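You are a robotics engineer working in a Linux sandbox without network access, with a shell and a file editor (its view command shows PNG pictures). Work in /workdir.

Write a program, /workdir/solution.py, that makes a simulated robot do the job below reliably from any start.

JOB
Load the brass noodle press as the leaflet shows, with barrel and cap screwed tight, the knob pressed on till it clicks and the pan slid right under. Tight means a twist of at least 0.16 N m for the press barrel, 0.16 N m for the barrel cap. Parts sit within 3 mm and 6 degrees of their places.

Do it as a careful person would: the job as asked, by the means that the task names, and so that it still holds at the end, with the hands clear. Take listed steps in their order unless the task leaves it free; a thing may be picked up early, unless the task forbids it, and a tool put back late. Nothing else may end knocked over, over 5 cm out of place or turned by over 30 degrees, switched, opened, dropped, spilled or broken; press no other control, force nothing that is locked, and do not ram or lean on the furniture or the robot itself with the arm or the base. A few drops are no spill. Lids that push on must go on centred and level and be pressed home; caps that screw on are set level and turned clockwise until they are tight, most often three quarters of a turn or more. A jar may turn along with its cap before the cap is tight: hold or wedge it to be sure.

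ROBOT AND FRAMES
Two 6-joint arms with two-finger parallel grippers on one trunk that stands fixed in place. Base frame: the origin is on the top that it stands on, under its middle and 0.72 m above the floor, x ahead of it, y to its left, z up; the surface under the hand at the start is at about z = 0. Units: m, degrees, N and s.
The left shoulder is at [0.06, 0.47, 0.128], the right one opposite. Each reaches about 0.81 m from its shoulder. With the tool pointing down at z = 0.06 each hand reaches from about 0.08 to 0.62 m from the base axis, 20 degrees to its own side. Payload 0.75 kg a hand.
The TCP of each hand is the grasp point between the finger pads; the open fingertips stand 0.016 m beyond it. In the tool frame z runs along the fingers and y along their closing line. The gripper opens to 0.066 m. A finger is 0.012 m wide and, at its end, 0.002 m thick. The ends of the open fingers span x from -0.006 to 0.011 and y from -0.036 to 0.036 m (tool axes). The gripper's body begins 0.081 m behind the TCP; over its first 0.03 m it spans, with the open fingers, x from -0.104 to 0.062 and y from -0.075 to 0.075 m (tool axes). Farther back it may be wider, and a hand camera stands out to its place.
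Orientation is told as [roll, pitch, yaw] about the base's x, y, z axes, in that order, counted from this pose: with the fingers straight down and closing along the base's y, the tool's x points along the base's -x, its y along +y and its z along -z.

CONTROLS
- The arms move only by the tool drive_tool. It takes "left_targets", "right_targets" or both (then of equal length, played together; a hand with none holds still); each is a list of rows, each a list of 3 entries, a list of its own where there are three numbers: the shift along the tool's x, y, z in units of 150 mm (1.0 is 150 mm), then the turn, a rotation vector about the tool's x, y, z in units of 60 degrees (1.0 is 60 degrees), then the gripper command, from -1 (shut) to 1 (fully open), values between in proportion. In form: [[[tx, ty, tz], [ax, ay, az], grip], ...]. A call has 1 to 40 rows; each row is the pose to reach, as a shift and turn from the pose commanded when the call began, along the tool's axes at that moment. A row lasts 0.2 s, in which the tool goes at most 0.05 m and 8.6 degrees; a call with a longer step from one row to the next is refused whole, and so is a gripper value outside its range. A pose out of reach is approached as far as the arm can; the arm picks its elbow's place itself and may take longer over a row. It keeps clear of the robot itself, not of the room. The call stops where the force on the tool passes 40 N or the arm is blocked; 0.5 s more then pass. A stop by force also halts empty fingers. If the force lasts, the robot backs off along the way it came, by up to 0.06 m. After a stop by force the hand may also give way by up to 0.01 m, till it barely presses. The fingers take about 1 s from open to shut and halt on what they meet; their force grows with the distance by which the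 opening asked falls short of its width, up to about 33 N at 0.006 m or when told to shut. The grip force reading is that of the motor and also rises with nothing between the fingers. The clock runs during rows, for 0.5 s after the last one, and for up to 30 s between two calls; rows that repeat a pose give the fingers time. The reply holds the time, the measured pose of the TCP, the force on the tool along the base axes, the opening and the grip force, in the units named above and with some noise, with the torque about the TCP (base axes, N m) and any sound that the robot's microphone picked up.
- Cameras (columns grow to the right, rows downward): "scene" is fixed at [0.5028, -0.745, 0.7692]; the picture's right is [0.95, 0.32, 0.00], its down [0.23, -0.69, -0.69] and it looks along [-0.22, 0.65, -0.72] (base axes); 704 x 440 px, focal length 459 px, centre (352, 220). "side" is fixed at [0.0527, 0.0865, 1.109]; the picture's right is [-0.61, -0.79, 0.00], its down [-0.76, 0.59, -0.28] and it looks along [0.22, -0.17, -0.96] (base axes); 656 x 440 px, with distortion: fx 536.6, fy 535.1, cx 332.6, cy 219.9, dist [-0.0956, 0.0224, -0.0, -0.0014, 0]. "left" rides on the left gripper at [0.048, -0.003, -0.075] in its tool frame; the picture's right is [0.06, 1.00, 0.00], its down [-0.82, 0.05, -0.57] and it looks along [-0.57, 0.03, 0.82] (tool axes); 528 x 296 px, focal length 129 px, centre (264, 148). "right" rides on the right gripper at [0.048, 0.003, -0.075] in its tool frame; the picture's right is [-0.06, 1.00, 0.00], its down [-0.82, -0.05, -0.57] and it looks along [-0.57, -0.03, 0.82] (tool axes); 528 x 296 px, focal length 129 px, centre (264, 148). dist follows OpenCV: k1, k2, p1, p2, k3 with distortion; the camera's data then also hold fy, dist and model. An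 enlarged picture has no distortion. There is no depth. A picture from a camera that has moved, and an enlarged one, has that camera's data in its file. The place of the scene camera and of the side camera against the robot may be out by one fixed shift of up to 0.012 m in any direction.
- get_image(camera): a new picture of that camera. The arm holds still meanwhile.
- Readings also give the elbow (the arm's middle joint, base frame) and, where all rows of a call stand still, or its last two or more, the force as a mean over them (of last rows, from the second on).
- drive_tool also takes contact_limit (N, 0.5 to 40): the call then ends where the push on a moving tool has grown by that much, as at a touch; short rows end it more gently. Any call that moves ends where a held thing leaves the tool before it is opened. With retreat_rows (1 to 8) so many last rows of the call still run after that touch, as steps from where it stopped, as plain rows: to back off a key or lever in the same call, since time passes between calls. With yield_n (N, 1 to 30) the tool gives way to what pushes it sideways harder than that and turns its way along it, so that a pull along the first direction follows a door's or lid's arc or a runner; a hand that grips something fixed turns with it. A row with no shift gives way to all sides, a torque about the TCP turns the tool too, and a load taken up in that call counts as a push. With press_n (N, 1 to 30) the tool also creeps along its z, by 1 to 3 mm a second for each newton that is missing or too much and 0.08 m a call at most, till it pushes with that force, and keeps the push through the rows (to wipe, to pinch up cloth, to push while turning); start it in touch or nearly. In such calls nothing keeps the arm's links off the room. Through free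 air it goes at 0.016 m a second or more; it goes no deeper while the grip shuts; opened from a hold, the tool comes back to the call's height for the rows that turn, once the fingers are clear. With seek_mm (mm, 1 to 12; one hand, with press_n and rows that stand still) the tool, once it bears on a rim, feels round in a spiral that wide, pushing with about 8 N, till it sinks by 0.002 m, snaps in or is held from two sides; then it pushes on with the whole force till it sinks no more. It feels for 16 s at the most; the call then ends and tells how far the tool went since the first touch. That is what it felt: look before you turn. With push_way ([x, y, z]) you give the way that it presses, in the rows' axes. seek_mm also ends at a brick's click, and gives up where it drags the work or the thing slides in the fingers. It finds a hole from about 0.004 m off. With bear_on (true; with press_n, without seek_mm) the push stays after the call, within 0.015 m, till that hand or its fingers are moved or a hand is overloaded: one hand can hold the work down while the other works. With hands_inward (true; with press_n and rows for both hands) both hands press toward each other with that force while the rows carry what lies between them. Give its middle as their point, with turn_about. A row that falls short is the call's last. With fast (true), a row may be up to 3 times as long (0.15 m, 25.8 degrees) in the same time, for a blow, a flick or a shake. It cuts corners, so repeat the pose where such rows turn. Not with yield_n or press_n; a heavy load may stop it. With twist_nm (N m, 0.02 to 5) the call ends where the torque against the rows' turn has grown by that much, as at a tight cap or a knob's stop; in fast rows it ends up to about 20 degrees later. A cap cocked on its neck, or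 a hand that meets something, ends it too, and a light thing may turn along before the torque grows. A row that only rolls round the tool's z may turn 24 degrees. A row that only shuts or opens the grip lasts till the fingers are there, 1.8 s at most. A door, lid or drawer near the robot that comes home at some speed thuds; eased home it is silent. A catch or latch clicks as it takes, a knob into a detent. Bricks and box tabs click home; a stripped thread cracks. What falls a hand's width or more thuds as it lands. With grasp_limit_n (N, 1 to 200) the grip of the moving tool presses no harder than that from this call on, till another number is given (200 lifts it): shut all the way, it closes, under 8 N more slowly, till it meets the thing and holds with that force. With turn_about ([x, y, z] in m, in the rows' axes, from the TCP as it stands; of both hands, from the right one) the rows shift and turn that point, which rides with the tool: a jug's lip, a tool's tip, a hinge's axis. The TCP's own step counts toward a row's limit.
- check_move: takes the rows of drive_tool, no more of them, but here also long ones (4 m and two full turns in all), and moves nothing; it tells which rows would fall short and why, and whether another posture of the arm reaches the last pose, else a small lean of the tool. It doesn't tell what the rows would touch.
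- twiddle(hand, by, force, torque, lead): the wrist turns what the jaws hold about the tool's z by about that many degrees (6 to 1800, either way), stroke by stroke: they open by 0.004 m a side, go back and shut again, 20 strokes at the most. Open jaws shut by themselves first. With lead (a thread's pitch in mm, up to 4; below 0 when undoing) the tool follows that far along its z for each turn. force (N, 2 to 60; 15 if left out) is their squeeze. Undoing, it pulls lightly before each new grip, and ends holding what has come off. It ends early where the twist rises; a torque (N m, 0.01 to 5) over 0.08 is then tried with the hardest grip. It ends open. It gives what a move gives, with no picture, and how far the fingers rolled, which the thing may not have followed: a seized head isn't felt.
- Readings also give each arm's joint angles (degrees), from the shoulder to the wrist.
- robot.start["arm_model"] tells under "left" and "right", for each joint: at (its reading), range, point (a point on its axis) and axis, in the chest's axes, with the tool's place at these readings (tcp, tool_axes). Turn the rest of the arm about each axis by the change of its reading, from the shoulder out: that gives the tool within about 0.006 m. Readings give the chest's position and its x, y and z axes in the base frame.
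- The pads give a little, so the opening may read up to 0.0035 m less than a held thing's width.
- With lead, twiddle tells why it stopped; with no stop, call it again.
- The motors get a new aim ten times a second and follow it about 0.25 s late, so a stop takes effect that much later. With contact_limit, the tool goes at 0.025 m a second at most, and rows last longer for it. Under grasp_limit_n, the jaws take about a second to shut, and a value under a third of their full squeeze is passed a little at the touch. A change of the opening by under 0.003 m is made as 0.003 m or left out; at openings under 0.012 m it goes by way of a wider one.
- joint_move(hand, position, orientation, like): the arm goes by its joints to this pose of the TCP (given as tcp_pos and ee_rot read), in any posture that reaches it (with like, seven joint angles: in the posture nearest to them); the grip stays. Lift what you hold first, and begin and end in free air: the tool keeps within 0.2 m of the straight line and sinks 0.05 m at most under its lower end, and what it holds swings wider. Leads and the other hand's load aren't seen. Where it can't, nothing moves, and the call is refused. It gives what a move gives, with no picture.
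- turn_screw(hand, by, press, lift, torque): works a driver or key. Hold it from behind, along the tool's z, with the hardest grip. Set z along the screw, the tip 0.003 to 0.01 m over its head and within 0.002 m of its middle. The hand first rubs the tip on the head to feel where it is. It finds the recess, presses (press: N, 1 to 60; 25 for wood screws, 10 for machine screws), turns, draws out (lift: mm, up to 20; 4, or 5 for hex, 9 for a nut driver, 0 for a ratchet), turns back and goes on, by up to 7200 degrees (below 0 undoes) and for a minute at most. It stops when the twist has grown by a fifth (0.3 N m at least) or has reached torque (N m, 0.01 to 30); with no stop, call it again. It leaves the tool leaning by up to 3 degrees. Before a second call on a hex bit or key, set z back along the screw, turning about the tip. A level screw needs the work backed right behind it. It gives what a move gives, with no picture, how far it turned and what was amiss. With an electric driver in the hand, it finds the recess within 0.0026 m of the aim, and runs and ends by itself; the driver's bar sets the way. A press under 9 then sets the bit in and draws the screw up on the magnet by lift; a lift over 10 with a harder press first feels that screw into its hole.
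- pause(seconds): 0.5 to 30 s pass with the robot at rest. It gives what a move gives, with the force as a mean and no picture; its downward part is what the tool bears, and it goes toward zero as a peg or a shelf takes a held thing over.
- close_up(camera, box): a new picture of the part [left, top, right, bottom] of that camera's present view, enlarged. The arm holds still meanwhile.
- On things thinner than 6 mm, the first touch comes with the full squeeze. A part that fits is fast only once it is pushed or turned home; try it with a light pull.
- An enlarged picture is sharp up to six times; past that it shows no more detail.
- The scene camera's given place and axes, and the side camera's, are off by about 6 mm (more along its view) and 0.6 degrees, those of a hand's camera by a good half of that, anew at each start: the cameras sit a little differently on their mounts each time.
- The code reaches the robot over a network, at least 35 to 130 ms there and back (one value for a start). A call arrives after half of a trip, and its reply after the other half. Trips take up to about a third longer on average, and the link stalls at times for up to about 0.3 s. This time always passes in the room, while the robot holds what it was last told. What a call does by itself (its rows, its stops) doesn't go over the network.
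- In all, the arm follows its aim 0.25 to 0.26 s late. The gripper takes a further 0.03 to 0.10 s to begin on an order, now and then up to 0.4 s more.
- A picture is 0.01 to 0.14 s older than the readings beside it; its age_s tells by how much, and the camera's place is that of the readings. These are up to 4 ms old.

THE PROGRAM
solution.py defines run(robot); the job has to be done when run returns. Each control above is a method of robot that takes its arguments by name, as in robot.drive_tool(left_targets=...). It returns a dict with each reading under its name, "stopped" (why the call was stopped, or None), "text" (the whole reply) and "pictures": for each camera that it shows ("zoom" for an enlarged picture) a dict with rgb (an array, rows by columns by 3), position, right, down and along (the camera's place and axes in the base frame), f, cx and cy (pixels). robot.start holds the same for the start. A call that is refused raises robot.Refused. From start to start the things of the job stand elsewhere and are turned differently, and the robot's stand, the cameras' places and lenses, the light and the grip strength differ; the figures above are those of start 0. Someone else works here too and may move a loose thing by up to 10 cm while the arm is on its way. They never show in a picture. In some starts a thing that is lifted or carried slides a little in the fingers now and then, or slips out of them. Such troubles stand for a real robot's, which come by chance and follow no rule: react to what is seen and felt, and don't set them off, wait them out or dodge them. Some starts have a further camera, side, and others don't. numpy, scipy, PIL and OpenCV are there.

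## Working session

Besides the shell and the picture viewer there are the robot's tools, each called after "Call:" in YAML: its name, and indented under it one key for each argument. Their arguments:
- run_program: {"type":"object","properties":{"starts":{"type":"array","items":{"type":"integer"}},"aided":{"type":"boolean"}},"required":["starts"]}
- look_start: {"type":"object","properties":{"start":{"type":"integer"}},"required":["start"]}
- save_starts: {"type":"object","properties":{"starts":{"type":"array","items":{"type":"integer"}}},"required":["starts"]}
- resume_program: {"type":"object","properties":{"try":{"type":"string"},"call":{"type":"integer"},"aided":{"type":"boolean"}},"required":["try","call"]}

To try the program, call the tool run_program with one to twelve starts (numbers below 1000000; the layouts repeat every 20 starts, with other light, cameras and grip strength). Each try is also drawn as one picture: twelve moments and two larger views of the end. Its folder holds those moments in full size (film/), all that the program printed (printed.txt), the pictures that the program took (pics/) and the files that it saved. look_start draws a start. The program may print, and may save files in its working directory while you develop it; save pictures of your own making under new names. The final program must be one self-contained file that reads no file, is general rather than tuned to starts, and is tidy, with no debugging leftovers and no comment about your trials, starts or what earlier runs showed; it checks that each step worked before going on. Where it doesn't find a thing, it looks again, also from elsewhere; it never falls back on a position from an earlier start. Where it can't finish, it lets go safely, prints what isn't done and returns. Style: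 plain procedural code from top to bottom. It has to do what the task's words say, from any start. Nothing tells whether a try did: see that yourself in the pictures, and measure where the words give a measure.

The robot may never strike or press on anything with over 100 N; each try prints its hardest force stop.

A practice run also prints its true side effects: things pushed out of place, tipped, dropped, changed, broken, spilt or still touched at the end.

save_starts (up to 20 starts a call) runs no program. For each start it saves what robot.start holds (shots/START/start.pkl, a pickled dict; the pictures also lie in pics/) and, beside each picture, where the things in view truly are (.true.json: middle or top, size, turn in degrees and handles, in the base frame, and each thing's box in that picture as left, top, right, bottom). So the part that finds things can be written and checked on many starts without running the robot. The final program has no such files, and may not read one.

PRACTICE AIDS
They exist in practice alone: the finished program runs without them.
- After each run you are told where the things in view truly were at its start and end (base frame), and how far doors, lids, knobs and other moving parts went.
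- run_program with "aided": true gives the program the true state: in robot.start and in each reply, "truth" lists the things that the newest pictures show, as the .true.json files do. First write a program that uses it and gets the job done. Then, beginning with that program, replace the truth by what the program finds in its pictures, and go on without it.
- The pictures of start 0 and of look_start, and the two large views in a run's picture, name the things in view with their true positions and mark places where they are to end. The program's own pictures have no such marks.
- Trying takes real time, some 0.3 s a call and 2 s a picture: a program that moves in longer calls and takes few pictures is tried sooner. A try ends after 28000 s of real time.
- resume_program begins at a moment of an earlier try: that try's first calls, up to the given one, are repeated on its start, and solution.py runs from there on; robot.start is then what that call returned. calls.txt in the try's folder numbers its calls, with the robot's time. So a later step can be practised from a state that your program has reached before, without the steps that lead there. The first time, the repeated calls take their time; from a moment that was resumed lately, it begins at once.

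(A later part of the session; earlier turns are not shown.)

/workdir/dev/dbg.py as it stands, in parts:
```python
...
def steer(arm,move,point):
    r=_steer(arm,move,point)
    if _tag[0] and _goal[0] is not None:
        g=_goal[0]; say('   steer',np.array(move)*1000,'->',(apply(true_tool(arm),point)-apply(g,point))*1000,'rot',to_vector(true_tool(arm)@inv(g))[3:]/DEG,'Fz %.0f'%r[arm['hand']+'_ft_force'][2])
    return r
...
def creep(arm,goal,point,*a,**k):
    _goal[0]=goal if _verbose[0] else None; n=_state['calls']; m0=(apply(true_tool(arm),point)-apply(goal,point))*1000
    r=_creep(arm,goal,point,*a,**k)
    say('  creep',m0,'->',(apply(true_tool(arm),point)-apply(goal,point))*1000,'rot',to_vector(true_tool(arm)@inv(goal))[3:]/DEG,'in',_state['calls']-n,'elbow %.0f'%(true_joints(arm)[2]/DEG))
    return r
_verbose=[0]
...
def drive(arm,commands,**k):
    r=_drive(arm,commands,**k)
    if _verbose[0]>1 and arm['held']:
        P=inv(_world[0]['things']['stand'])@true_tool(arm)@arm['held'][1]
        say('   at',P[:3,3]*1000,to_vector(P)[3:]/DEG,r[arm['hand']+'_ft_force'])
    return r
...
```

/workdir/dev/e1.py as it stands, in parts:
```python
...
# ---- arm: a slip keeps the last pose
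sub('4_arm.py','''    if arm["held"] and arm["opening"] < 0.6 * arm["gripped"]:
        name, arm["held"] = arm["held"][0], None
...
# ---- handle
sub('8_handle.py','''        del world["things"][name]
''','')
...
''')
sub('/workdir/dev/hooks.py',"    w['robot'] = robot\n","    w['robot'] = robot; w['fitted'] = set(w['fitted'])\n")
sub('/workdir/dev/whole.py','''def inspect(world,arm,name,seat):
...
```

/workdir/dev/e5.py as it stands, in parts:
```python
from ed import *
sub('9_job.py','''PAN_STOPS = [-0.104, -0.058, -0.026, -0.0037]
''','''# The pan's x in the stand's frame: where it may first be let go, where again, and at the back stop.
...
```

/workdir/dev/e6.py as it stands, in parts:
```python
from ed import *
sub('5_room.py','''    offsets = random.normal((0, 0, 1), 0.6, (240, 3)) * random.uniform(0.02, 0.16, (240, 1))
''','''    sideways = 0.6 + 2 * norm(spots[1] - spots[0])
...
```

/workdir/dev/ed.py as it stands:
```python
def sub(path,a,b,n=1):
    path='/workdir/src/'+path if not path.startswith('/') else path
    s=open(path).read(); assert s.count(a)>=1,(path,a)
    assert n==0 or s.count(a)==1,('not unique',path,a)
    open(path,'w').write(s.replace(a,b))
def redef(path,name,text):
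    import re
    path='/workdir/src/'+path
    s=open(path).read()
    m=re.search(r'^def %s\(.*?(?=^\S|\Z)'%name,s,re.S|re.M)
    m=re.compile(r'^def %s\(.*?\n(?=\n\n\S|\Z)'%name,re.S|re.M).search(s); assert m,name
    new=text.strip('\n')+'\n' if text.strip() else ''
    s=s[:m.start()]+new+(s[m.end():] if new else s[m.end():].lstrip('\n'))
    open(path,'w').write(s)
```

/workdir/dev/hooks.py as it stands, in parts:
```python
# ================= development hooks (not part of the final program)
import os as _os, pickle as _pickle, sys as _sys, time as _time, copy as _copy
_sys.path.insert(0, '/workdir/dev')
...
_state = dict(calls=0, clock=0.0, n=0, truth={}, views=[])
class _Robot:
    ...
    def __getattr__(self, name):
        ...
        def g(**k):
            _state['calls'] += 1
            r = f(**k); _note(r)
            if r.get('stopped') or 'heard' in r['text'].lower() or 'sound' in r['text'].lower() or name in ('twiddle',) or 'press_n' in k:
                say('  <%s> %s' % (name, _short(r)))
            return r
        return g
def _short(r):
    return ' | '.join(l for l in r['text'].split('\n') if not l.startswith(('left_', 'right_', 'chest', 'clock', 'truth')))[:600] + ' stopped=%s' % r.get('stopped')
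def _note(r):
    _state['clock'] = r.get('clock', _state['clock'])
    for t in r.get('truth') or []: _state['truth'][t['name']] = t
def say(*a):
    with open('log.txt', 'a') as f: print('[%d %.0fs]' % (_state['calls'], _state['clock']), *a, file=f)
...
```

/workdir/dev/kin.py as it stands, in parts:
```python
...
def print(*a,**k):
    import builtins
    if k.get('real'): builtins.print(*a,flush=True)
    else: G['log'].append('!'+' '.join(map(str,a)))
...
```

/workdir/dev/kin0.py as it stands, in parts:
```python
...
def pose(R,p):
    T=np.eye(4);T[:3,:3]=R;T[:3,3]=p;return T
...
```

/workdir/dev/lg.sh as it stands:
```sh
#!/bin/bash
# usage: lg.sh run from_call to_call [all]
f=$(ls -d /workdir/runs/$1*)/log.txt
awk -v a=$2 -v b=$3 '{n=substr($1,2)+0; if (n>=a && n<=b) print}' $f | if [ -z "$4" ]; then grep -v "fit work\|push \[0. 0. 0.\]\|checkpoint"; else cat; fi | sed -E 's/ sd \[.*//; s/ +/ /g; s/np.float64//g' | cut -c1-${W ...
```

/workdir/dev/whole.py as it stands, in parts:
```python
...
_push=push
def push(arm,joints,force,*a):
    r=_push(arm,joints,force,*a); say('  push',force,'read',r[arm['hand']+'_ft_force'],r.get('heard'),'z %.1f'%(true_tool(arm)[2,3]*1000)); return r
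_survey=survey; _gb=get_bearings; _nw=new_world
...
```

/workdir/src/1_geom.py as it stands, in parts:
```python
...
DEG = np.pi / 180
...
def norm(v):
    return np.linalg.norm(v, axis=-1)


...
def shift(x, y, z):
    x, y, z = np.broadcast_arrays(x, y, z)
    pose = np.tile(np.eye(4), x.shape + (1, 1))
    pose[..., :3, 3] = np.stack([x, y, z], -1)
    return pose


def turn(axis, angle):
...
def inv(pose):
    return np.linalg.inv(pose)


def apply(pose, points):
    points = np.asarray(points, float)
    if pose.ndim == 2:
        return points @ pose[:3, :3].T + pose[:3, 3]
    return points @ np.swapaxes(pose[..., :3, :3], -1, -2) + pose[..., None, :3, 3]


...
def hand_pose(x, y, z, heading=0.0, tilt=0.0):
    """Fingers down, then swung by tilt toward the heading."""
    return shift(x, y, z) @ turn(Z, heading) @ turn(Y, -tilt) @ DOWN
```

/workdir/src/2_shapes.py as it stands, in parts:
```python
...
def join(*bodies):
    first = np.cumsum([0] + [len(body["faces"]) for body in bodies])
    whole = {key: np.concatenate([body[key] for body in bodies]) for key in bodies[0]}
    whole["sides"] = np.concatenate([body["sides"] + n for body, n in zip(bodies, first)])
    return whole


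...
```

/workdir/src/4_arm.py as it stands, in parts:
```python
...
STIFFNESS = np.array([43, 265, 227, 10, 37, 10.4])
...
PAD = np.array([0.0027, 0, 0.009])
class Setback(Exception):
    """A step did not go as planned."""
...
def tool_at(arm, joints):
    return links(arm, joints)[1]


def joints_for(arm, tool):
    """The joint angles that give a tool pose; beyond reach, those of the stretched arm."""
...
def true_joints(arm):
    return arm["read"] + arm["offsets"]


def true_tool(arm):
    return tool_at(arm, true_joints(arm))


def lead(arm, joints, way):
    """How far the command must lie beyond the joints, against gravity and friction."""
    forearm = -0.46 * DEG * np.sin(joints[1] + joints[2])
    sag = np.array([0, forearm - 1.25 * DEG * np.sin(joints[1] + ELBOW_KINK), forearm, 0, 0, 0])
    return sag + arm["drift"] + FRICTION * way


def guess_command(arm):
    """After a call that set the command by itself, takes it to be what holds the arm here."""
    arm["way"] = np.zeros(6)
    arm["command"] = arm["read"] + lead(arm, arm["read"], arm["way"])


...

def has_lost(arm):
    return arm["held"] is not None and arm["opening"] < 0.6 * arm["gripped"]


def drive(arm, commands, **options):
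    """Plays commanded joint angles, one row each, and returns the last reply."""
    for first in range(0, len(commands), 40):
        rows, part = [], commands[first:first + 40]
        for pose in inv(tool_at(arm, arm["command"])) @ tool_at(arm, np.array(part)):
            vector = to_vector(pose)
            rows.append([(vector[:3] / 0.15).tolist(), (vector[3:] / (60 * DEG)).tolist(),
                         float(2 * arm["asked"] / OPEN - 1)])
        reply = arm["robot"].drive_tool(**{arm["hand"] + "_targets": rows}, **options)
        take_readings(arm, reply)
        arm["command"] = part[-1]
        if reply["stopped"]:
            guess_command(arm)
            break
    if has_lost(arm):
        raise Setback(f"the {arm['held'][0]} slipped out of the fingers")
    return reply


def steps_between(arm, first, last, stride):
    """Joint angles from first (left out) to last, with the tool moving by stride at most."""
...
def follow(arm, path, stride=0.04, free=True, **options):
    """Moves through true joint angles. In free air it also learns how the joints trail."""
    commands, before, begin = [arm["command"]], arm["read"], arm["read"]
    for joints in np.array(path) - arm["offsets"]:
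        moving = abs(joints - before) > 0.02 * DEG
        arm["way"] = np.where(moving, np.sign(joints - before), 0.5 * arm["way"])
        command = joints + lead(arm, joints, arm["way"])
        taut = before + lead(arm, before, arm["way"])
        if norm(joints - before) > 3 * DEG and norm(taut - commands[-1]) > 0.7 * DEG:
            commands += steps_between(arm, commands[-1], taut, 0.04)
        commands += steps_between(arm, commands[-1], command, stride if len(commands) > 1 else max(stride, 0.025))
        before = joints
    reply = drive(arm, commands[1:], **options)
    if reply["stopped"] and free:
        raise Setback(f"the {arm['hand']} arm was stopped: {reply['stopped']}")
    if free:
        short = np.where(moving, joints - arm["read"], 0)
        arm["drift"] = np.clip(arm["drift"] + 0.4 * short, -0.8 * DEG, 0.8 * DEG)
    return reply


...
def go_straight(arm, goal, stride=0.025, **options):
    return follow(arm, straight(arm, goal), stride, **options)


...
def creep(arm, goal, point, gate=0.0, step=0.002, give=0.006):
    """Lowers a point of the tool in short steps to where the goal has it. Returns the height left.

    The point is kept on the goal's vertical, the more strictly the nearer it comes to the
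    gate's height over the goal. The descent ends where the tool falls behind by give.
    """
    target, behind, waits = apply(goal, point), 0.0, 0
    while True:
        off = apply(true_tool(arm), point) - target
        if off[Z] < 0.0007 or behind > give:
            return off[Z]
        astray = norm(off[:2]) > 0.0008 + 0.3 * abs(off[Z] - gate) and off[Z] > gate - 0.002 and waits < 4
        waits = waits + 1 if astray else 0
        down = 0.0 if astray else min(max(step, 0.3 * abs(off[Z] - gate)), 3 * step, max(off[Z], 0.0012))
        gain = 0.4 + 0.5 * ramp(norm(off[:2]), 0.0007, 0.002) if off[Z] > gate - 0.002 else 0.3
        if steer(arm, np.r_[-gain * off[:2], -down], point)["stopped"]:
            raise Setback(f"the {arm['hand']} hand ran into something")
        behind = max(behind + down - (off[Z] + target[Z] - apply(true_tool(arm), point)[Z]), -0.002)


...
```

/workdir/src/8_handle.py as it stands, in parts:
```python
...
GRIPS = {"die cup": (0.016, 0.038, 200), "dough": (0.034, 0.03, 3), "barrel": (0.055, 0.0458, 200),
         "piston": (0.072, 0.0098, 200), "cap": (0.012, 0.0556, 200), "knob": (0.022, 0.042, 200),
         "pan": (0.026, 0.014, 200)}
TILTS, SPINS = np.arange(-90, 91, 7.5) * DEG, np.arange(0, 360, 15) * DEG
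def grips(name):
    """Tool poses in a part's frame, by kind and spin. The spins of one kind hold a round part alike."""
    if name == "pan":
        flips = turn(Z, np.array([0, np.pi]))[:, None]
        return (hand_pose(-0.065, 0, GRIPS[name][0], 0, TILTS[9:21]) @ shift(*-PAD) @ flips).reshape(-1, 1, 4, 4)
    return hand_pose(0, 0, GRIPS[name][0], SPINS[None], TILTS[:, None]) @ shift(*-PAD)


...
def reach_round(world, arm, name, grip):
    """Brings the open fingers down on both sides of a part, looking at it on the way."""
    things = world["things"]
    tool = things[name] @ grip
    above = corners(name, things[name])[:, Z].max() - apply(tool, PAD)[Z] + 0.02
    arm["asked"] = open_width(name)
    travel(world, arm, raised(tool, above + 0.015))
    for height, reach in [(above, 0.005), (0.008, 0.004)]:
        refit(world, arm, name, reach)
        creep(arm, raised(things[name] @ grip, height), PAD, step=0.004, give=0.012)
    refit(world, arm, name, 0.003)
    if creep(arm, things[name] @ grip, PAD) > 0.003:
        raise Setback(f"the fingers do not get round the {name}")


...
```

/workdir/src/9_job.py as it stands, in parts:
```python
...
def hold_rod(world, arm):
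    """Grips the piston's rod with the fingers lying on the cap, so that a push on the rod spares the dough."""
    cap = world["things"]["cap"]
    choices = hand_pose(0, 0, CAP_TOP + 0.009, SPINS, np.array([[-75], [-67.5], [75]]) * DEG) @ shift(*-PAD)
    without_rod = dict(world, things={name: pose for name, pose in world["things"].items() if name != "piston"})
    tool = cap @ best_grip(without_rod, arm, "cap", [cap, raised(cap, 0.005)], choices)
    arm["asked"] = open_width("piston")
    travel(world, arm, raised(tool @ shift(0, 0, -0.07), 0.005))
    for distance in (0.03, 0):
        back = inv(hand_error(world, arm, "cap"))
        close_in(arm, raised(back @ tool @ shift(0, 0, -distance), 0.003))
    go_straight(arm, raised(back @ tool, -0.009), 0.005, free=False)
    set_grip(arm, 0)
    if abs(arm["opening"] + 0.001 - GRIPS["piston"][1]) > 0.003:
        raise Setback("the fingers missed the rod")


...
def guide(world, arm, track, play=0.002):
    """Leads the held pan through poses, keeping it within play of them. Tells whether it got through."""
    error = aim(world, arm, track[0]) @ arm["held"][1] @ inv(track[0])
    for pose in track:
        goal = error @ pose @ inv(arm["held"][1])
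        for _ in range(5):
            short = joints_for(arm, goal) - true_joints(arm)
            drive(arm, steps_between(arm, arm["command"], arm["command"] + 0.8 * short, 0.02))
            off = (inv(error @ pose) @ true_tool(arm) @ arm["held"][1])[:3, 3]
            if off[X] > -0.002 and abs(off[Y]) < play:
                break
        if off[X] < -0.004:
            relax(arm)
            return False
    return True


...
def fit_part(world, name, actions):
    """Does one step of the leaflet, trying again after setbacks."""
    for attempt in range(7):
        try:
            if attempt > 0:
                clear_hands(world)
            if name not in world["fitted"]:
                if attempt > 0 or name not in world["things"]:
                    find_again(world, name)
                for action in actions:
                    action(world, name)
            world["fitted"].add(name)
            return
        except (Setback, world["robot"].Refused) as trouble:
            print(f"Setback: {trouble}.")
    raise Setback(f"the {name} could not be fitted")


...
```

```bash
cd /workdir/dev && python3 - <<'EOF'
from ed import *
sub('/workdir/dev/hooks.py',"""            r = f(**k); _note(r)
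            if r.get('stopped') or 'heard' in r['text'].lower() or 'sound' in r['text'].lower() or name in ('twiddle',) or 'press_n' in k:
""","""            try: r = f(**k)
            except self.Refused as e:
                _state['calls'] -= 1; say('  REFUSED', name, str(k)[:300], [s.name for s in _tb.extract_stack(limit=9)]); raise
            _note(r)
            if r.get('stopped') or (name in ('drive_tool', 'joint_move') and _odd(r)):
""")
sub('/workdir/dev/hooks.py',"import os as _os,","import traceback as _tb, os as _os,")
sub('/workdir/dev/hooks.py',"""def _short(r):
    return ' | '.join(l for l in r['text'].split('\\n') if not l.startswith(('left_', 'right_', 'chest', 'clock', 'truth')))[:600] + ' stopped=%s' % r.get('stopped')""",
"""def _odd(r):
    return [l for l in r['text'].split('\\n') if l.strip() and not l.startswith(('left_', 'right_', 'chest', 'clock', 'truth', 'left joints allow', 'right joints allow', 'stops so far'))]
def _short(r):
    return ' | '.join(_odd(r))[:500] + (' STOPPED' if r.get('stopped') else '') + ' keys=%s' % [k for k in r if not k.startswith(('left', 'right', 'chest', 'clock', 'truth', 'text', 'pictures', 'stop'))]""")
sub('5_room.py',"""        flips = turn(Z, np.array([0, np.pi]))[:, None]
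        return (hand_pose(-0.065, 0, GRIPS[name][0], 0, TILTS[9:21]) @ shift(*-PAD) @ flips).reshape(-1, 1, 4, 4)""","",) if 0 else None
sub('8_handle.py',"""TILTS[9:21]) @ shift(*-PAD) @ flips).reshape(-1, 1, 4, 4)""","""TILTS[9:21]) @ flips @ shift(*-PAD)).reshape(-1, 1, 4, 4)""") if 'TILTS[9:21]' in open('../src/8_handle.py').read() else sub('5_room.py',"""TILTS[9:21]) @ shift(*-PAD) @ flips).reshape(-1, 1, 4, 4)""","""TILTS[9:21]) @ flips @ shift(*-PAD)).reshape(-1, 1, 4, 4)""")
EOF
cd .. && cat > dev/r.py <<'EOF'
_RESUME='/workdir/runs/037_start41/ck_knob.pkl'; _verbose[0]=2
EOF
python3 - <<'EOF'
s=open('/workdir/dev/whole.py').read()
EOF
sed -i 's/for attempt in range(7):/for attempt in range(ATTEMPTS):/' /dev/null; cat >> dev/r.py <<'EOF'
_ch=clear_hands
def clear_hands(world):
    _state['nc']=_state.get('nc',0)+1
    if _state['nc']>1: raise KeyboardInterrupt
    _ch(world)
EOF
./build.sh dev/dbg.py dev/whole.py dev/r.py
```

```text
sed: couldn't edit /dev/null: not a regular file
```

Call:
resume_program:
  try: "037_start41"
  call: 673
  aided: true

```text
start 41: the program ran to its end; ended at 789 s after 173 calls; force stops 0; side effects: none; picture: runs/042_start41/film.png
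truly, at the start (base frame, m): die cup middle [0.183, 0.201, 0.009], turned 157.0 degrees; pandan dough middle [0.039, -0.082, 0.023], turned -102.0 degrees; piston middle [0.124, 0.083, 0.044], turned 42.0 degrees; catch pan middle [0.332, -0.373, 0.02], turned 180.0 degrees; press barrel middle [0.311, 0.057, 0.026], turned 93.0 degrees; barrel cap middle [0.024, -0.2, 0.009], turned 178.0 degrees; push knob middle [0.14, -0.241, 0.016], turned 57.0 degrees; leaflet middle [0.479, -0.05, 0.133], turned -87.0 degrees; flat dough saucer middle [0.09, 0.25, 0.003], turned -90.0 degrees; colander middle [0.47, 0.39, 0.063], turned -82.0 degrees
truly, at the end (base frame, m): piston middle [0.18, -0.049, 0.182], turned 39.0 degrees; catch pan middle [0.151, -0.05, 0.034], turned -89.0 degrees; press barrel middle [0.18, -0.05, 0.13], turned 135.0 degrees; barrel cap middle [0.18, -0.05, 0.169], turned 145.0 degrees; push knob middle [0.18, -0.049, 0.23], turned 59.0 degrees; colander middle [0.47, 0.39, 0.063], turned -82.0 degrees; flat dough saucer middle [0.09, 0.25, 0.003], turned -90.0 degrees
The press is loaded.
```

```bash
cd /workdir && W=260 dev/lg.sh 042_start41 673 900 | grep -v "   steer\| steer " | cut -c1-260 | awk '!/ at \[/ || NR%1==0' | head -190
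```

```text
[673 640s] ===== pan cpu 0
[673 640s] PLAN pan right 13 7.499999999999999 None 0.1s
[675 644s] fit pan 0.74 n136 moved [-0.8 3.56 -1.27] [-0.09 -0.06 -0.08]
[677 646s] fit pan 0.73 n97 moved [ 0.22 -2.31 0.56] [-0.07 -0.19 0.42]
[681 649s] creep [13.63 8.9 11.17] -> [-0.73 -1.26 -0.8 ] rot [-2.82 4.82 2.37] in 4 elbow 125
[682 649s] fit pan 0.82 n102 moved [ 0.54 -1.47 0.97] [-0.19 0.29 -0.13]
[688 654s] creep [-1.55 0.13 24.68] -> [-0.02 -0.2 -0.72] rot [-2.57 4.42 2.6 ] in 6 elbow 127
[689 654s] fit pan 0.77 n108 moved [-0.67 -0.17 0.26] [-0.21 -0.01 -0.75]
[693 657s] creep [-0.19 -0.1 7.26] -> [-0.02 -0.36 0.56] rot [-2.34 4.45 3.22] in 4 elbow 128
[694 658s] GRASP pan right opening 13.7 est [ 149.85 -322.2 20.61] truth ([0.331, -0.373, 0.02], 0, -179.0) tilt 13
[695 660s] at [ 167.5 -340.69 37.15] [ 0.11 -0.46 -88.51] [0.0, 0.4, -5.2]
[697 664s] at [ 77.16 -209.61 47.97] [ 0.23 -0.69 2.66] [3.6, 5.1, -2.1]
[699 666s] at [ 70.24 -206.17 8.52] [-0.42 -0.2 3.58] [0.6, 0.2, 2.0]
[700 666s] at [ 63.22 -202.18 6.59] [0.99 1.52 3.24] [0.5, 1.1, 1.0]
[701 667s] at [ 61.22 -202.38 4.22] [0.94 2.11 3.43] [1.6, -0.3, 5.1]
[702 668s] at [ 59.54 -202.11 0.79] [1. 2.41 3.29] [-0.6, -0.6, 8.0]
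[703 669s] at [ 59.27 -202.22 -1.02] [0.99 2.51 3.38] [-1.3, -2.1, 14.6]
[704 669s] at [ 59.45 -201.28 -1.96] [1.36 2.64 3.97] [-2.4, -5.5, 20.2]
[705 670s] at [ 59.89 -200.57 -2.37] [1.56 2.57 4.21] [-1.4, -6.2, 22.8]
[705 670s] creep [ 8.98 -3.64 13.29] -> [0.07 0.31 5.64] rot [1.56 2.56 4.07] in 6 elbow 132
[707 674s] PLAN pan right 13 7.499999999999999 None 0.2s
[709 676s] fit pan 0.82 n137 moved [-0.5 4.92 -0.32] [ 0.1 -0.56 3.31]
[711 678s] fit pan 0.76 n86 moved [ 2.24 -0.99 0.49] [-0.17 0.04 0.28]
[716 682s] creep [ 5.93 1.93 15.04] -> [-0.68 0.27 -1.25] rot [0.48 1.52 2.48] in 5 elbow 130
[717 682s] fit pan 0.90 n120 moved [ 1.64 -0.37 0.69] [-0.33 -0.13 -0.67]
[723 686s] creep [-2.16 -0.27 26.54] -> [ 1.06 0.4 -0.1 ] rot [1. 0.93 3.34] in 6 elbow 132
[724 686s] fit pan 0.77 n53 moved [-0.07 -0.63 -0.18] [-0.12 -0.11 -0.46]
[732 692s] creep [1.25 0.46 8.19] -> [ 3.51 -1.62 -0.68] rot [ 0.33 -0.22 3.47] in 8 elbow 133
[733 694s] GRASP pan right opening 13.4 est [ 40.04 -200.72 21.43] truth ([0.223, -0.252, 0.02], 0, -79.0) tilt 17
[734 696s] at [ 70.06 -193.92 37.38] [ 1.64 1.77 10.12] [0.1, -0.4, -5.3]
[736 702s] at [-119.65 -51.21 47.59] [-0.02 -0.06 17.45] [-0.1, -6.9, -0.4]
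[740 704s] at [-116.6 -44.67 27.92] [ 0.42 -0.01 16.98] [1.7, -5.5, -0.7]
[741 705s] at [-116.62 -39.61 28.07] [ 0.48 -0.01 15.36] [0.1, -6.3, -0.8]
[742 706s] at [-116.3 -38.47 29.07] [ 0.16 0.02 14.04] [0.7, -6.3, -1.8]
[746 707s] at [-116.36 -44.75 15.63] [ 0.18 0.31 16.55] [-1.2, 2.5, 3.1]
[747 708s] at [-114.78 -47.38 13.89] [-0.43 0.19 14.29] [-0.1, -6.7, -0.2]
[748 708s] at [-112.3 -46.37 15.98] [-0.65 0.26 12.64] [-0.3, -6.2, -2.0]
[749 709s] at [-112.53 -43.11 18.53] [-0.27 0.32 12.56] [0.0, -6.4, -2.2]
[753 710s] at [-112.87 -40.93 19.36] [-0.19 0. 13.54] [-0.1, -6.5, -1.6]
[754 711s] at [-108.13 -36.36 18.64] [-0.6 0.06 18.27] [0.4, -5.8, -1.8]
[755 712s] at [-103.73 -34.14 18.6 ] [-0.39 0.2 19.62] [-0.5, -7.4, -0.6]
[756 713s] at [-99.22 -27.7 19.14] [-0.64 0.36 24.4 ] [0.3, -4.4, -1.0]
[757 714s] at [-97.93 -26.4 18.88] [-0.43 -0.01 25.47] [0.4, -6.9, -1.3]
[758 714s] at [-89.34 -22.16 18.13] [-0.35 0.12 24.45] [0.1, -5.4, -1.5]
[759 715s] at [-83.77 -15.9 19.17] [-0.53 0.2 19.29] [-0.1, -6.7, -1.7]
[760 716s] at [-81.65 -14.68 18.44] [-0.58 0.4 18.09] [-0.1, -6.4, -2.0]
[761 717s] at [-74.96 -9.89 18.91] [-0.62 0.3 13.41] [-0.3, -6.0, -0.8]
[762 717s] at [-74.16 -8.86 18.41] [-0.53 0.21 11.98] [-0.1, -3.9, -0.3]
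[763 718s] at [-67.14 -7.35 18.62] [-0.66 0.1 7.91] [-1.2, -5.6, -0.7]
[764 719s] at [-65. -5.02 18.67] [-0.59 0.31 6.69] [-0.8, -6.0, -1.6]
[765 720s] at [-59.29 -4.68 18.19] [-0.6 0.12 4.59] [-1.0, -7.0, -0.6]
[766 720s] at [-57.65 -3.13 18.87] [-0.5 0.12 4.08] [-0.5, -5.9, -1.3]
[767 721s] at [-56.31 -1.4 17.44] [-0.12 0.14 3.48] [0.3, -1.5, -1.2]
[768 722s] at [-56.56 -1.1 17.32] [-0.03 0.25 3.25] [-0.1, 0.2, 1.2]
[769 723s] at [-56.64 -2.11 15.43] [-0.23 0.34 3.69] [-0.2, -2.0, 1.1]
[773 728s] fit pan 0.79 n122 moved [-0.53 0.66 -1.68] [0.42 0.01 0.71]
[778 732s] creep [-3.5 -0.76 17.76] -> [-0.04 0.12 -1.04] rot [ 1.28 -0.38 2.35] in 5 elbow 100
[779 732s] fit pan 0.81 n120 moved [-0.27 -0.12 0.13] [0.13 0.06 0.15]
[785 737s] creep [ 0.19 0.48 25.14] -> [-0.4 -0.06 -0.03] rot [ 0.94 -0.4 2.12] in 6 elbow 102
[786 737s] fit pan 0.74 n112 moved [ 0.4 -0.23 0.52] [-0.36 0.18 -0.06]
[792 741s] creep [-0.88 -0.06 7.22] -> [ 0.09 -0.16 2.43] rot [ 1.03 -0.91 2.17] in 6 elbow 102
[793 743s] GRASP pan right opening 13.4 est [-80.76 -3.68 34.64] truth ([0.095, -0.054, 0.034], 0, -84.0) tilt 1
[797 744s] at [-57.08 -2.8 14.79] [-0.27 -0.22 4.73] [0.9, 2.4, 4.3]
[798 745s] at [-56.19 -4.32 14.56] [-0.21 0.08 3.23] [1.0, -3.2, 3.6]
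[799 746s] at [-55.21 -4.64 14.36] [-0.33 0.17 1.83] [-0.9, -7.2, 3.0]
[800 746s] at [-53.3 -3.77 14.45] [-0.43 0.16 1.43] [-1.3, -7.5, 0.1]
[801 747s] at [-45.31 -3.35 14.71] [-0.24 0.28 0.24] [-1.1, -7.0, 3.1]
[802 748s] at [-38.75 -0.61 14.72] [-0.01 -0.11 0.34] [-0.8, -6.6, 1.5]
[803 749s] at [-38.22 -0.39 15. ] [ 0.08 -0.01 0.04] [-1.3, -3.8, 5.3]
[804 750s] at [-37.09 -0.26 14.78] [ 0.18 0.1 -0.16] [-3.0, -2.4, 3.9]
[805 750s] at [-23.16 -1.2 14.67] [ 0.21 0.11 -0.46] [-0.7, -4.3, 0.1]
[809 756s] fit pan 0.76 n129 moved [ 0.31 0.38 -0.95] [ 0.03 -0.25 0.4 ]
[814 760s] creep [-2.29 -2.79 18.61] -> [-0.05 -0.19 0.13] rot [ 0.9 -0.39 2.43] in 5 elbow 99
[815 760s] fit pan 0.74 n123 moved [ 0.24 -0. 0.31] [-0.15 -0.23 0.36]
[821 765s] creep [-0.19 0.28 26.34] -> [ 0.18 0.62 -0.21] rot [ 1.05 -0.29 2. ] in 6 elbow 101
[822 765s] fit pan 0.67 n94 moved [0.22 0.01 0.68] [ 0.08 -0.15 0.22]
[825 767s] creep [0.03 0.98 7.33] -> [ 0.35 -1.05 -0.44] rot [ 0.67 -0.16 1.72] in 3 elbow 102
[826 768s] GRASP pan right opening 13.4 est [-46.58 -1.1 34.49] truth ([0.129, -0.052, 0.034], 0, -88.0) tilt 8
[830 770s] at [-22.27 -2.57 14.55] [-0.41 -0.51 0.81] [0.6, -6.5, 0.0]
[831 771s] at [-20.35 -2.54 14.32] [-0.24 0.1 0.03] [0.3, -6.1, -1.4]
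[832 772s] at [-17.05 -2.74 14.67] [-0.34 0.2 -0.58] [0.4, -6.1, -0.9]
[833 773s] at [-9.48 -2. 15.43] [-0.23 0.21 -0.66] [-0.1, -6.2, -1.5]
[834 773s] at [-2.53 0.34 15.64] [-0. 0.13 -0.14] [-0.6, -1.5, -1.0]
[835 774s] at [ 0.46 0.39 15.63] [ 0.01 0.13 -0.04] [-0.6, 2.0, -1.8]
[839 776s] at [ 0.34 1.29 17.21] [0.38 0.27 0.28] [-1.2, 2.7, 0.5]
[840 777s] at [ 0.33 -0.4 17.04] [-0.02 0.26 0.23] [-0.8, -3.0, -0.3]
[845 780s] fit pan 0.50 n109 moved [-1.97 1.01 -0.55] [ 0.02 -0.09 1.01]
[845 780s] fit pan 0.61 n114 moved [ 0.02 0.41 -0.02] [-0.02 -0.02 0.64]
[845 780s] INSPECT pan True [-3.68 0.41 13.98] 0.0 truth ([0.151, -0.05, 0.034], 0, -89.0)
[845 780s] DONE pan truth ([0.151, -0.05, 0.034], 0, -89.0)
[846 789s] PRINT The press is loaded.
[846 789s] END cpu 14
```

```bash
cd /workdir/dev && python3 - <<'EOF'
from ed import *
sub('4_arm.py','''def guess_command(arm):
''','''def bending(arm, joints, force, moment):
    """How far the joints yield to a force and a moment at the TCP."""
    poses = tool_at(arm, joints + 1e-4 * np.eye(7, 6))
    turns = Rotation.from_matrix(poses[:6, :3, :3] @ poses[6, :3, :3].T).as_rotvec()
    return ((poses[:6, :3, 3] - poses[6, :3, 3]) @ force + turns @ moment) / 1e-4 / STIFFNESS


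def guess_command(arm):
''')
sub('4_arm.py','''        arm["command"] = part[-1]
        if reply["stopped"]:
            guess_command(arm)
            break
''','''        arm["command"] = part[-1]
        if reply["stopped"]:
            guess_command(arm)
            break
        check_command(arm, reply)
''')
sub('4_arm.py','''def has_lost(arm):
''','''def check_command(arm, reply):
    """The robot cuts a command short to keep clear of itself; the motors' load then tells what is left of it."""
    yielded = bending(arm, arm["read"], reply[arm["hand"] + "_ft_force"], reply[arm["hand"] + "_moment"])
    told = arm["read"] - yielded + lead(arm, arm["read"], 0) - arm["drift"]
    if np.any(abs(told - arm["command"]) > np.array([2, 1.5, 1.5, 4, 1.5, 2]) * DEG + 0.3 * abs(yielded)):
        arm["command"], arm["drift"] = told, np.zeros(6)


def has_lost(arm):
''')
redef('4_arm.py','push','''
def push(arm, joints, force):
    """Sets the command so far beyond true joint angles that the pads, if held there, push with a force."""
    moment = np.cross(tool_at(arm, joints)[:3, :3] @ PAD, force)
    command = joints - arm["offsets"] + lead(arm, joints, 0) + bending(arm, joints, force, moment)
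    arm["way"] = np.zeros(6)
    return drive(arm, steps_between(arm, arm["command"], command, 0.02) + [command])
''')
redef('4_arm.py','close_in','''
def make_up(arm, goal):
    """Adds to the command most of what the joints fall short of a pose."""
    short = joints_for(arm, goal) - true_joints(arm)
    drive(arm, steps_between(arm, arm["command"], arm["command"] + 0.75 * short, 0.02))


def close_in(arm, goal):
    """Goes to a pose in free air, as exactly as the joints allow."""
    go_straight(arm, goal, 0.012)
    for _ in range(4):
        if norm(true_tool(arm)[:3, 3] - goal[:3, 3]) > 0.0015:
            make_up(arm, goal)
''')
sub('9_job.py','''        goal = error @ pose @ inv(arm["held"][1])
        for _ in range(5):
            short = joints_for(arm, goal) - true_joints(arm)
            drive(arm, steps_between(arm, arm["command"], arm["command"] + 0.8 * short, 0.02))
''','''        for _ in range(5):
            make_up(arm, error @ pose @ inv(arm["held"][1]))
''')
sub('4_arm.py','''    gate's height over the goal. The descent ends where the tool falls behind by give.
    """
    target, behind, waits = apply(goal, point), 0.0, 0
    while True:
        off = apply(true_tool(arm), point) - target
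        if off[Z] < 0.0007 or behind > give:''','''    gate's height over the goal. The descent ends where the tool falls behind by give or bears hard.
    """
    target, behind, waits, borne = apply(goal, point), 0.0, 0, 0.0
    while True:
        off = apply(true_tool(arm), point) - target
        if off[Z] < 0.0007 or behind > give or borne > 18:''')
sub('4_arm.py','''        if steer(arm, np.r_[-gain * off[:2], -down], point)["stopped"]:
            raise Setback(f"the {arm['hand']} hand ran into something")
''','''        reply = steer(arm, np.r_[-gain * off[:2], -down], point)
        if reply["stopped"]:
            raise Setback(f"the {arm['hand']} hand ran into something")
        borne = reply[arm["hand"] + "_ft_force"][Z]
''')
sub('4_arm.py','''    if free:
        short = np.where(moving, joints - arm["read"], 0)
        arm["drift"] = np.clip(arm["drift"] + 0.4 * short, -0.8 * DEG, 0.8 * DEG)
''','''    short = np.where(moving, joints - arm["read"], 0)
    if free and abs(short).max() < 2 * DEG:
        arm["drift"] = np.clip(arm["drift"] + 0.4 * short, -0.8 * DEG, 0.8 * DEG)
''')
sub('8_handle.py','''    if creep(arm, things[name] @ grip, PAD) > 0.003:
''','''    if creep(arm, things[name] @ grip, PAD) > (0.011 if name == "pan" and things[name][Z, 3] > 0.007 else 0.003):
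''')
open('/workdir/dev/dbg.py','a').write('''
_cc=check_command; _res=[]
def check_command(arm,reply):
    y=bending(arm,arm['read'],reply[arm['hand']+'_ft_force'],reply[arm['hand']+'_moment'])
    told=arm['read']-y+lead(arm,arm['read'],0)-arm['drift']; c=arm['command']
    with open('res.txt','a') as f: f.write(' '.join('%.2f'%v for v in [_state['calls'],arm['hand']=='left',*((told-c)/DEG),*(y/DEG),*(arm['read']/DEG)])+'\\n')
    _cc(arm,reply)
    if arm['command'] is not c: say('  RESYNC',arm['hand'],(told-c)/DEG,'yield',y/DEG,'at',true_tool(arm)[:3,3]*1000,arm['read']/DEG,[s.name for s in _tb.extract_stack(limit=9)][:-2])
''')
sub('/workdir/dev/whole.py','def push(arm,joints,force,*a):\n    r=_push(arm,joints,force,*a)','def push(arm,joints,force):\n    r=_push(arm,joints,force)')
EOF
cd .. && sed -i 's/_verbose\[0\]=2/_verbose[0]=0/' dev/r.py && ./build.sh dev/dbg.py dev/whole.py dev/r.py
```

```text
(no output)
```

Call:
resume_program:
  try: "037_start41"
  call: 673
  aided: true

```text
start 41: the program ran to its end; ended at 779 s after 154 calls; force stops 2, the hardest at 40 N; side effects: none; picture: runs/043_start41/film.png
truly, at the start (base frame, m): die cup middle [0.183, 0.201, 0.009], turned 157.0 degrees; pandan dough middle [0.039, -0.082, 0.023], turned -102.0 degrees; piston middle [0.124, 0.083, 0.044], turned 42.0 degrees; catch pan middle [0.332, -0.373, 0.02], turned 180.0 degrees; press barrel middle [0.311, 0.057, 0.026], turned 93.0 degrees; barrel cap middle [0.024, -0.2, 0.009], turned 178.0 degrees; push knob middle [0.14, -0.241, 0.016], turned 57.0 degrees; leaflet middle [0.479, -0.05, 0.133], turned -87.0 degrees; flat dough saucer middle [0.09, 0.25, 0.003], turned -90.0 degrees; colander middle [0.47, 0.39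, 0.063], turned -82.0 degrees
truly, at the end (base frame, m): piston middle [0.18, -0.049, 0.182], turned 39.0 degrees; catch pan middle [0.151, -0.051, 0.034], turned -90.0 degrees; press barrel middle [0.18, -0.05, 0.13], turned 135.0 degrees; barrel cap middle [0.18, -0.05, 0.169], turned 145.0 degrees; push knob middle [0.18, -0.049, 0.23], turned 59.0 degrees; colander middle [0.47, 0.39, 0.063], turned -82.0 degrees; flat dough saucer middle [0.09, 0.25, 0.003], turned -90.0 degrees
Setback: the right arm was stopped: stopped in row 8 (right hand): the force on the tool passed its limit at 40 N (the readings are from after the stop); the commanded pose is now the measured one.
The press is loaded.
```

```bash
cd /workdir && W=330 dev/lg.sh 043_start41 673 900 | grep -v "fit pan" | head -60; python3 - <<'EOF'
import numpy as np
np.set_printoptions(precision=2,suppress=True,linewidth=200)
d=np.loadtxt('/workdir/runs/043_start41/res.txt')
print(d[:12]); print(np.percentile(d[:,2:8],[2,16,50,84,98],axis=0))
EOF
```

```text
[673 640s] ===== pan cpu 0
[673 640s] PLAN pan right 13 7.499999999999999 None 0.2s
[674 645s] RESYNC right [ 2.18 5.4 -3.88 -0.06 0.77 -2.3 ] yield [-0.24 0.04 -0.42 0.63 -1.6 0.09] at [ 348.37 -412.63 158.4 ] [ 2.62 -13.5 118.73 13.39 71.44 -81.28] ['slide_pan', 'enter_pan', 'fetch', 'take', 'travel', 'follow', 'drive']
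[676 646s] RESYNC right [-1.06 -0.16 -1.27 -0.47 -1.75 0.2 ] yield [ 0.51 -0.17 -0.14 0.9 0.33 -0.25] at [ 340.18 -328.72 85.88] [ 18.3 -6.36 126.85 16.98 53.08 -81.38] ['enter_pan', 'fetch', 'take', 'reach_round', 'travel', 'follow', 'drive']
[683 651s] creep [11.71 4.73 16.73] -> [-0.41 -0.52 -1.46] rot [-0.76 1.77 -1.07] in 6 elbow 129
[689 655s] creep [-0.96 0.97 24.15] -> [-0.51 -0.45 -0.17] rot [-0.89 1.06 -0.92] in 5 elbow 131
[696 660s] creep [-0.71 0.35 6.76] -> [0.47 1.07 0.25] rot [-1.11 0.48 0.12] in 6 elbow 132
[697 661s] GRASP pan right opening 13.4 est [ 149.8 -323.12 21.09] truth ([0.33, -0.375, 0.02], 0, 179.0) tilt 14
[722 682s] RESYNC right [ 0.42 -0.83 -0.35 1.29 -1.96 -0.14] yield [ 0.29 0.18 0.56 -0.13 1.53 0.07] at [ 9.13 -103.59 50.75] [ 92.1 12.41 109.6 12.68 61.1 -114.53] ['fit_part', 'fit_part', 'slide_pan', 'enter_pan', 'guide', 'make_up', 'drive']
[736 693s] RESYNC right [-1.93 -0.21 -0.01 -2.96 -4.77 -0.08] yield [ 4.49 -0.33 1.67 2.9 7.88 -1.05] at [ 37.43 -68.83 50.38] [ 87.68 17.79 101.5 12.87 64.13 -110.58] ['fit_part', 'fit_part', 'slide_pan', 'enter_pan', 'guide', 'make_up', 'drive']
[738 694s] <drive_tool> stopped in row 1 (right hand): the force on the tool passed its limit at 40 N (the readings are from after the stop); the commanded pose is now the measured one STOPPED keys=[]
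[739 695s] RESYNC right [-0.84 -0.03 -0.15 -2.16 -3. -0.07] yield [ 1.94 -0.06 0.72 2.39 3.69 -0.23] at [ 37.11 -69.23 49.4 ] [ 87.69 18.19 101.14 12.87 64.72 -109.11] ['fit_part', 'fit_part', 'slide_pan', 'enter_pan', 'guide', 'make_up', 'drive']
[741 697s] RESYNC right [1.8 0.28 0.41 8.01 2.9 0.52] yield [-2.3 -0.27 -0.39 -7.09 -1.17 -2.1 ] at [ 36.64 -73.36 50.09] [ 87.23 18.18 101.25 13.84 65.95 -110.69] ['slide_pan', 'enter_pan', 'guide', 'relax', 'push', 'push', 'drive']
[745 700s] <drive_tool> stopped in row 8 (right hand): the force on the tool passed its limit at 40 N (the readings are from after the stop); the commanded pose is now the measured one STOPPED keys=[]
[745 700s] PRINT Setback: the right arm was stopped: stopped in row 8 (right hand): the force on the tool passed its limit at 40 N (the readings are from after the stop); the commanded pose is now the measured one.
[755 717s] INSPECT pan True [-61.13 -8.59 22.12] 5.7 truth ([0.091, -0.064, 0.034], 0, -76.0)
[756 723s] RESYNC right [ 0.02 -0.67 -0.05 -0.7 -2.23 0.02] yield [-0.17 0.07 0.54 0.8 1.79 0.18] at [ 49.7 -77.13 112.2 ] [ 94.63 7.59 102.53 -6.38 66.24 -97.54] ['fit_part', 'slide_pan', 'take_handle', 'reach_round', 'travel', 'follow', 'drive']
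[758 724s] RESYNC right [ 0.04 0.2 -0.06 1.8 2.08 -0.26] yield [-0.2 -0.24 -0.23 -0.92 0.14 0.03] at [ 50.2 -78.18 108.61] [ 94.64 7.85 102.91 -6.56 65.95 -97.79] ['take_handle', 'reach_round', 'creep', 'creep', 'steer', 'steer', 'drive']
[762 727s] creep [-1.11 1.15 18.17] -> [ 0.03 -0.7 0.51] rot [-0.3 -0.48 -0.01] in 5 elbow 105
[770 732s] creep [-0.28 -1.13 39.32] -> [ 0.74 -0.88 -0.41] rot [-0.05 -1.15 0.45] in 7 elbow 108
[775 736s] creep [ 0.19 -0.17 7.53] -> [ 0.35 0.27 -0.26] rot [ 0.08 -1.51 0.1 ] in 4 elbow 109
[776 737s] GRASP pan right opening 13.6 est [-84.01 -14.74 35.84] truth ([0.091, -0.065, 0.034], 0, -75.0) tilt 6
[781 739s] RESYNC right [-0.05 -0.67 0.43 -0.66 -2.09 0.58] yield [ 0. 0.1 0.47 -1.06 1.5 -1.26] at [ 52.5 -62.72 46.43] [ 94.23 16.8 103. -7.06 59.15 -88.66] ['run', 'fit_part', 'fit_part', 'slide_pan', 'guide', 'make_up', 'drive']
[788 745s] RESYNC right [-0.1 0.8 -0.59 -0.65 2.7 -0.17] yield [-0.04 0.12 0.04 0.24 -0.01 -0.04] at [ 83.11 -52.48 48.56] [ 89.84 18.43 99.95 -6.73 60.68 -88.76] ['run', 'fit_part', 'fit_part', 'slide_pan', 'guide', 'make_up', 'drive']
[797 753s] creep [-2.85 0.11 13.43] -> [-0.53 -0.16 -0.63] rot [ 0.4 -0.43 0.45] in 5 elbow 97
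[804 758s] creep [-0.66 0.49 26.06] -> [-0.18 0.68 -0.99] rot [ 0.25 -0.4 -0.22] in 6 elbow 99
[808 760s] creep [-0.52 0.78 7.17] -> [-0.6 -0.32 0.69] rot [ 0.01 -0.2 -0.34] in 3 elbow 100
[809 761s] GRASP pan right opening 13.4 est [-51.71 -0.43 35.97] truth ([0.124, -0.052, 0.034], 0, -89.0) tilt 9
[826 771s] INSPECT pan True [-2.94 -0.68 15.3 ] 0.7 truth ([0.151, -0.051, 0.034], 0, -90.0)
[826 771s] DONE pan truth ([0.151, -0.051, 0.034], 0, -90.0)
[827 779s] PRINT The press is loaded.
[827 779s] END cpu 16
[[674.     0.     2.18   5.4   -3.88  -0.06   0.77  -2.3   -0.24   0.04  -0.42   0.63  -1.6    0.09   2.62 -13.5  118.73  13.39  71.44 -81.28]
 [676.     0.    -1.06  -0.16  -1.27  -0.47  -1.75   0.2    0.51  -0.17  -0.14   0.9    0.33  -0.25  18.3   -6.36 126.85  16.98  53.08 -81.38]
 [678.     0.     1.03   0.13   0.34   1.26   0.34  -0.44  -0.43  -0.06  -0.15  -0.2   -0.66   0.03  18.4   -6.28 127.01  16.1   55.8  -80.08]
 [679.     0.     0.59   0.14   0.13   0.55   0.01  -0.02  -0.    -0.2   -0.2    0.48   0.23  -0.23  18.39  -5.96 127.17  16.03  55.74 -80.07]
 [680.     0.     0.46  -0.     0.36   0.43   0.13  -0.03   0.14  -0.23  -0.27   0.52   0.15  -0.27  18.39  -5.69 127.73  16.07  54.98 -80.38]
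 [681.     0.     0.58   0.15   0.4    0.1    0.54  -0.25   0.02  -0.23  -0.36   0.85  -0.23  -0.12  18.39  -5.07 128.07  16.26  54.08 -80.8 ]
 [682.     0.     0.43   0.04   0.09   0.32   0.27  -0.23   0.14  -0.17  -0.19   0.56   0.17  -0.06  18.37  -4.71 128.26  16.36  53.46 -81.01]
 [683.     0.     0.26   0.04   0.3    0.25   0.16  -0.04   0.26  -0.15  -0.19   0.67   0.1   -0.28  18.32  -4.53 128.59  16.48  53.07 -81.14]
 [685.     0.     0.38  -0.07   0.53   0.1   -0.15  -0.11   0.13  -0.17  -0.2    0.74   0.11  -0.13  18.31  -3.79 129.44  16.51  51.18 -81.53]
 [686.     0.     0.66  -0.12   0.32   0.96   0.02   0.21  -0.08  -0.13  -0.15  -0.19   0.12  -0.28  18.38  -3.16 129.72  16.72  50.29 -81.79]
 [687.     0.     0.54  -0.11   0.24   0.25   0.24   0.11   0.09  -0.14  -0.19   0.4    0.04  -0.21  18.42  -2.64 129.93  16.77  49.63 -82.15]
 [688.     0.     0.63   0.04   0.32   0.61   0.15   0.02  -0.    -0.13  -0.22   0.12  -0.1   -0.21  18.43  -1.94 130.31  17.04  48.61 -82.55]]
[[-0.83 -1.12 -0.83 -2.1  -2.52 -1.1 ]
 [-0.34 -0.44 -0.31 -1.13 -1.22 -0.38]
 [ 0.1  -0.09  0.03  0.06 -0.11 -0.07]
 [ 0.57  0.23  0.36  0.79  0.52  0.22]
 [ 1.01  0.83  0.73  1.72  1.86  0.51]]
```

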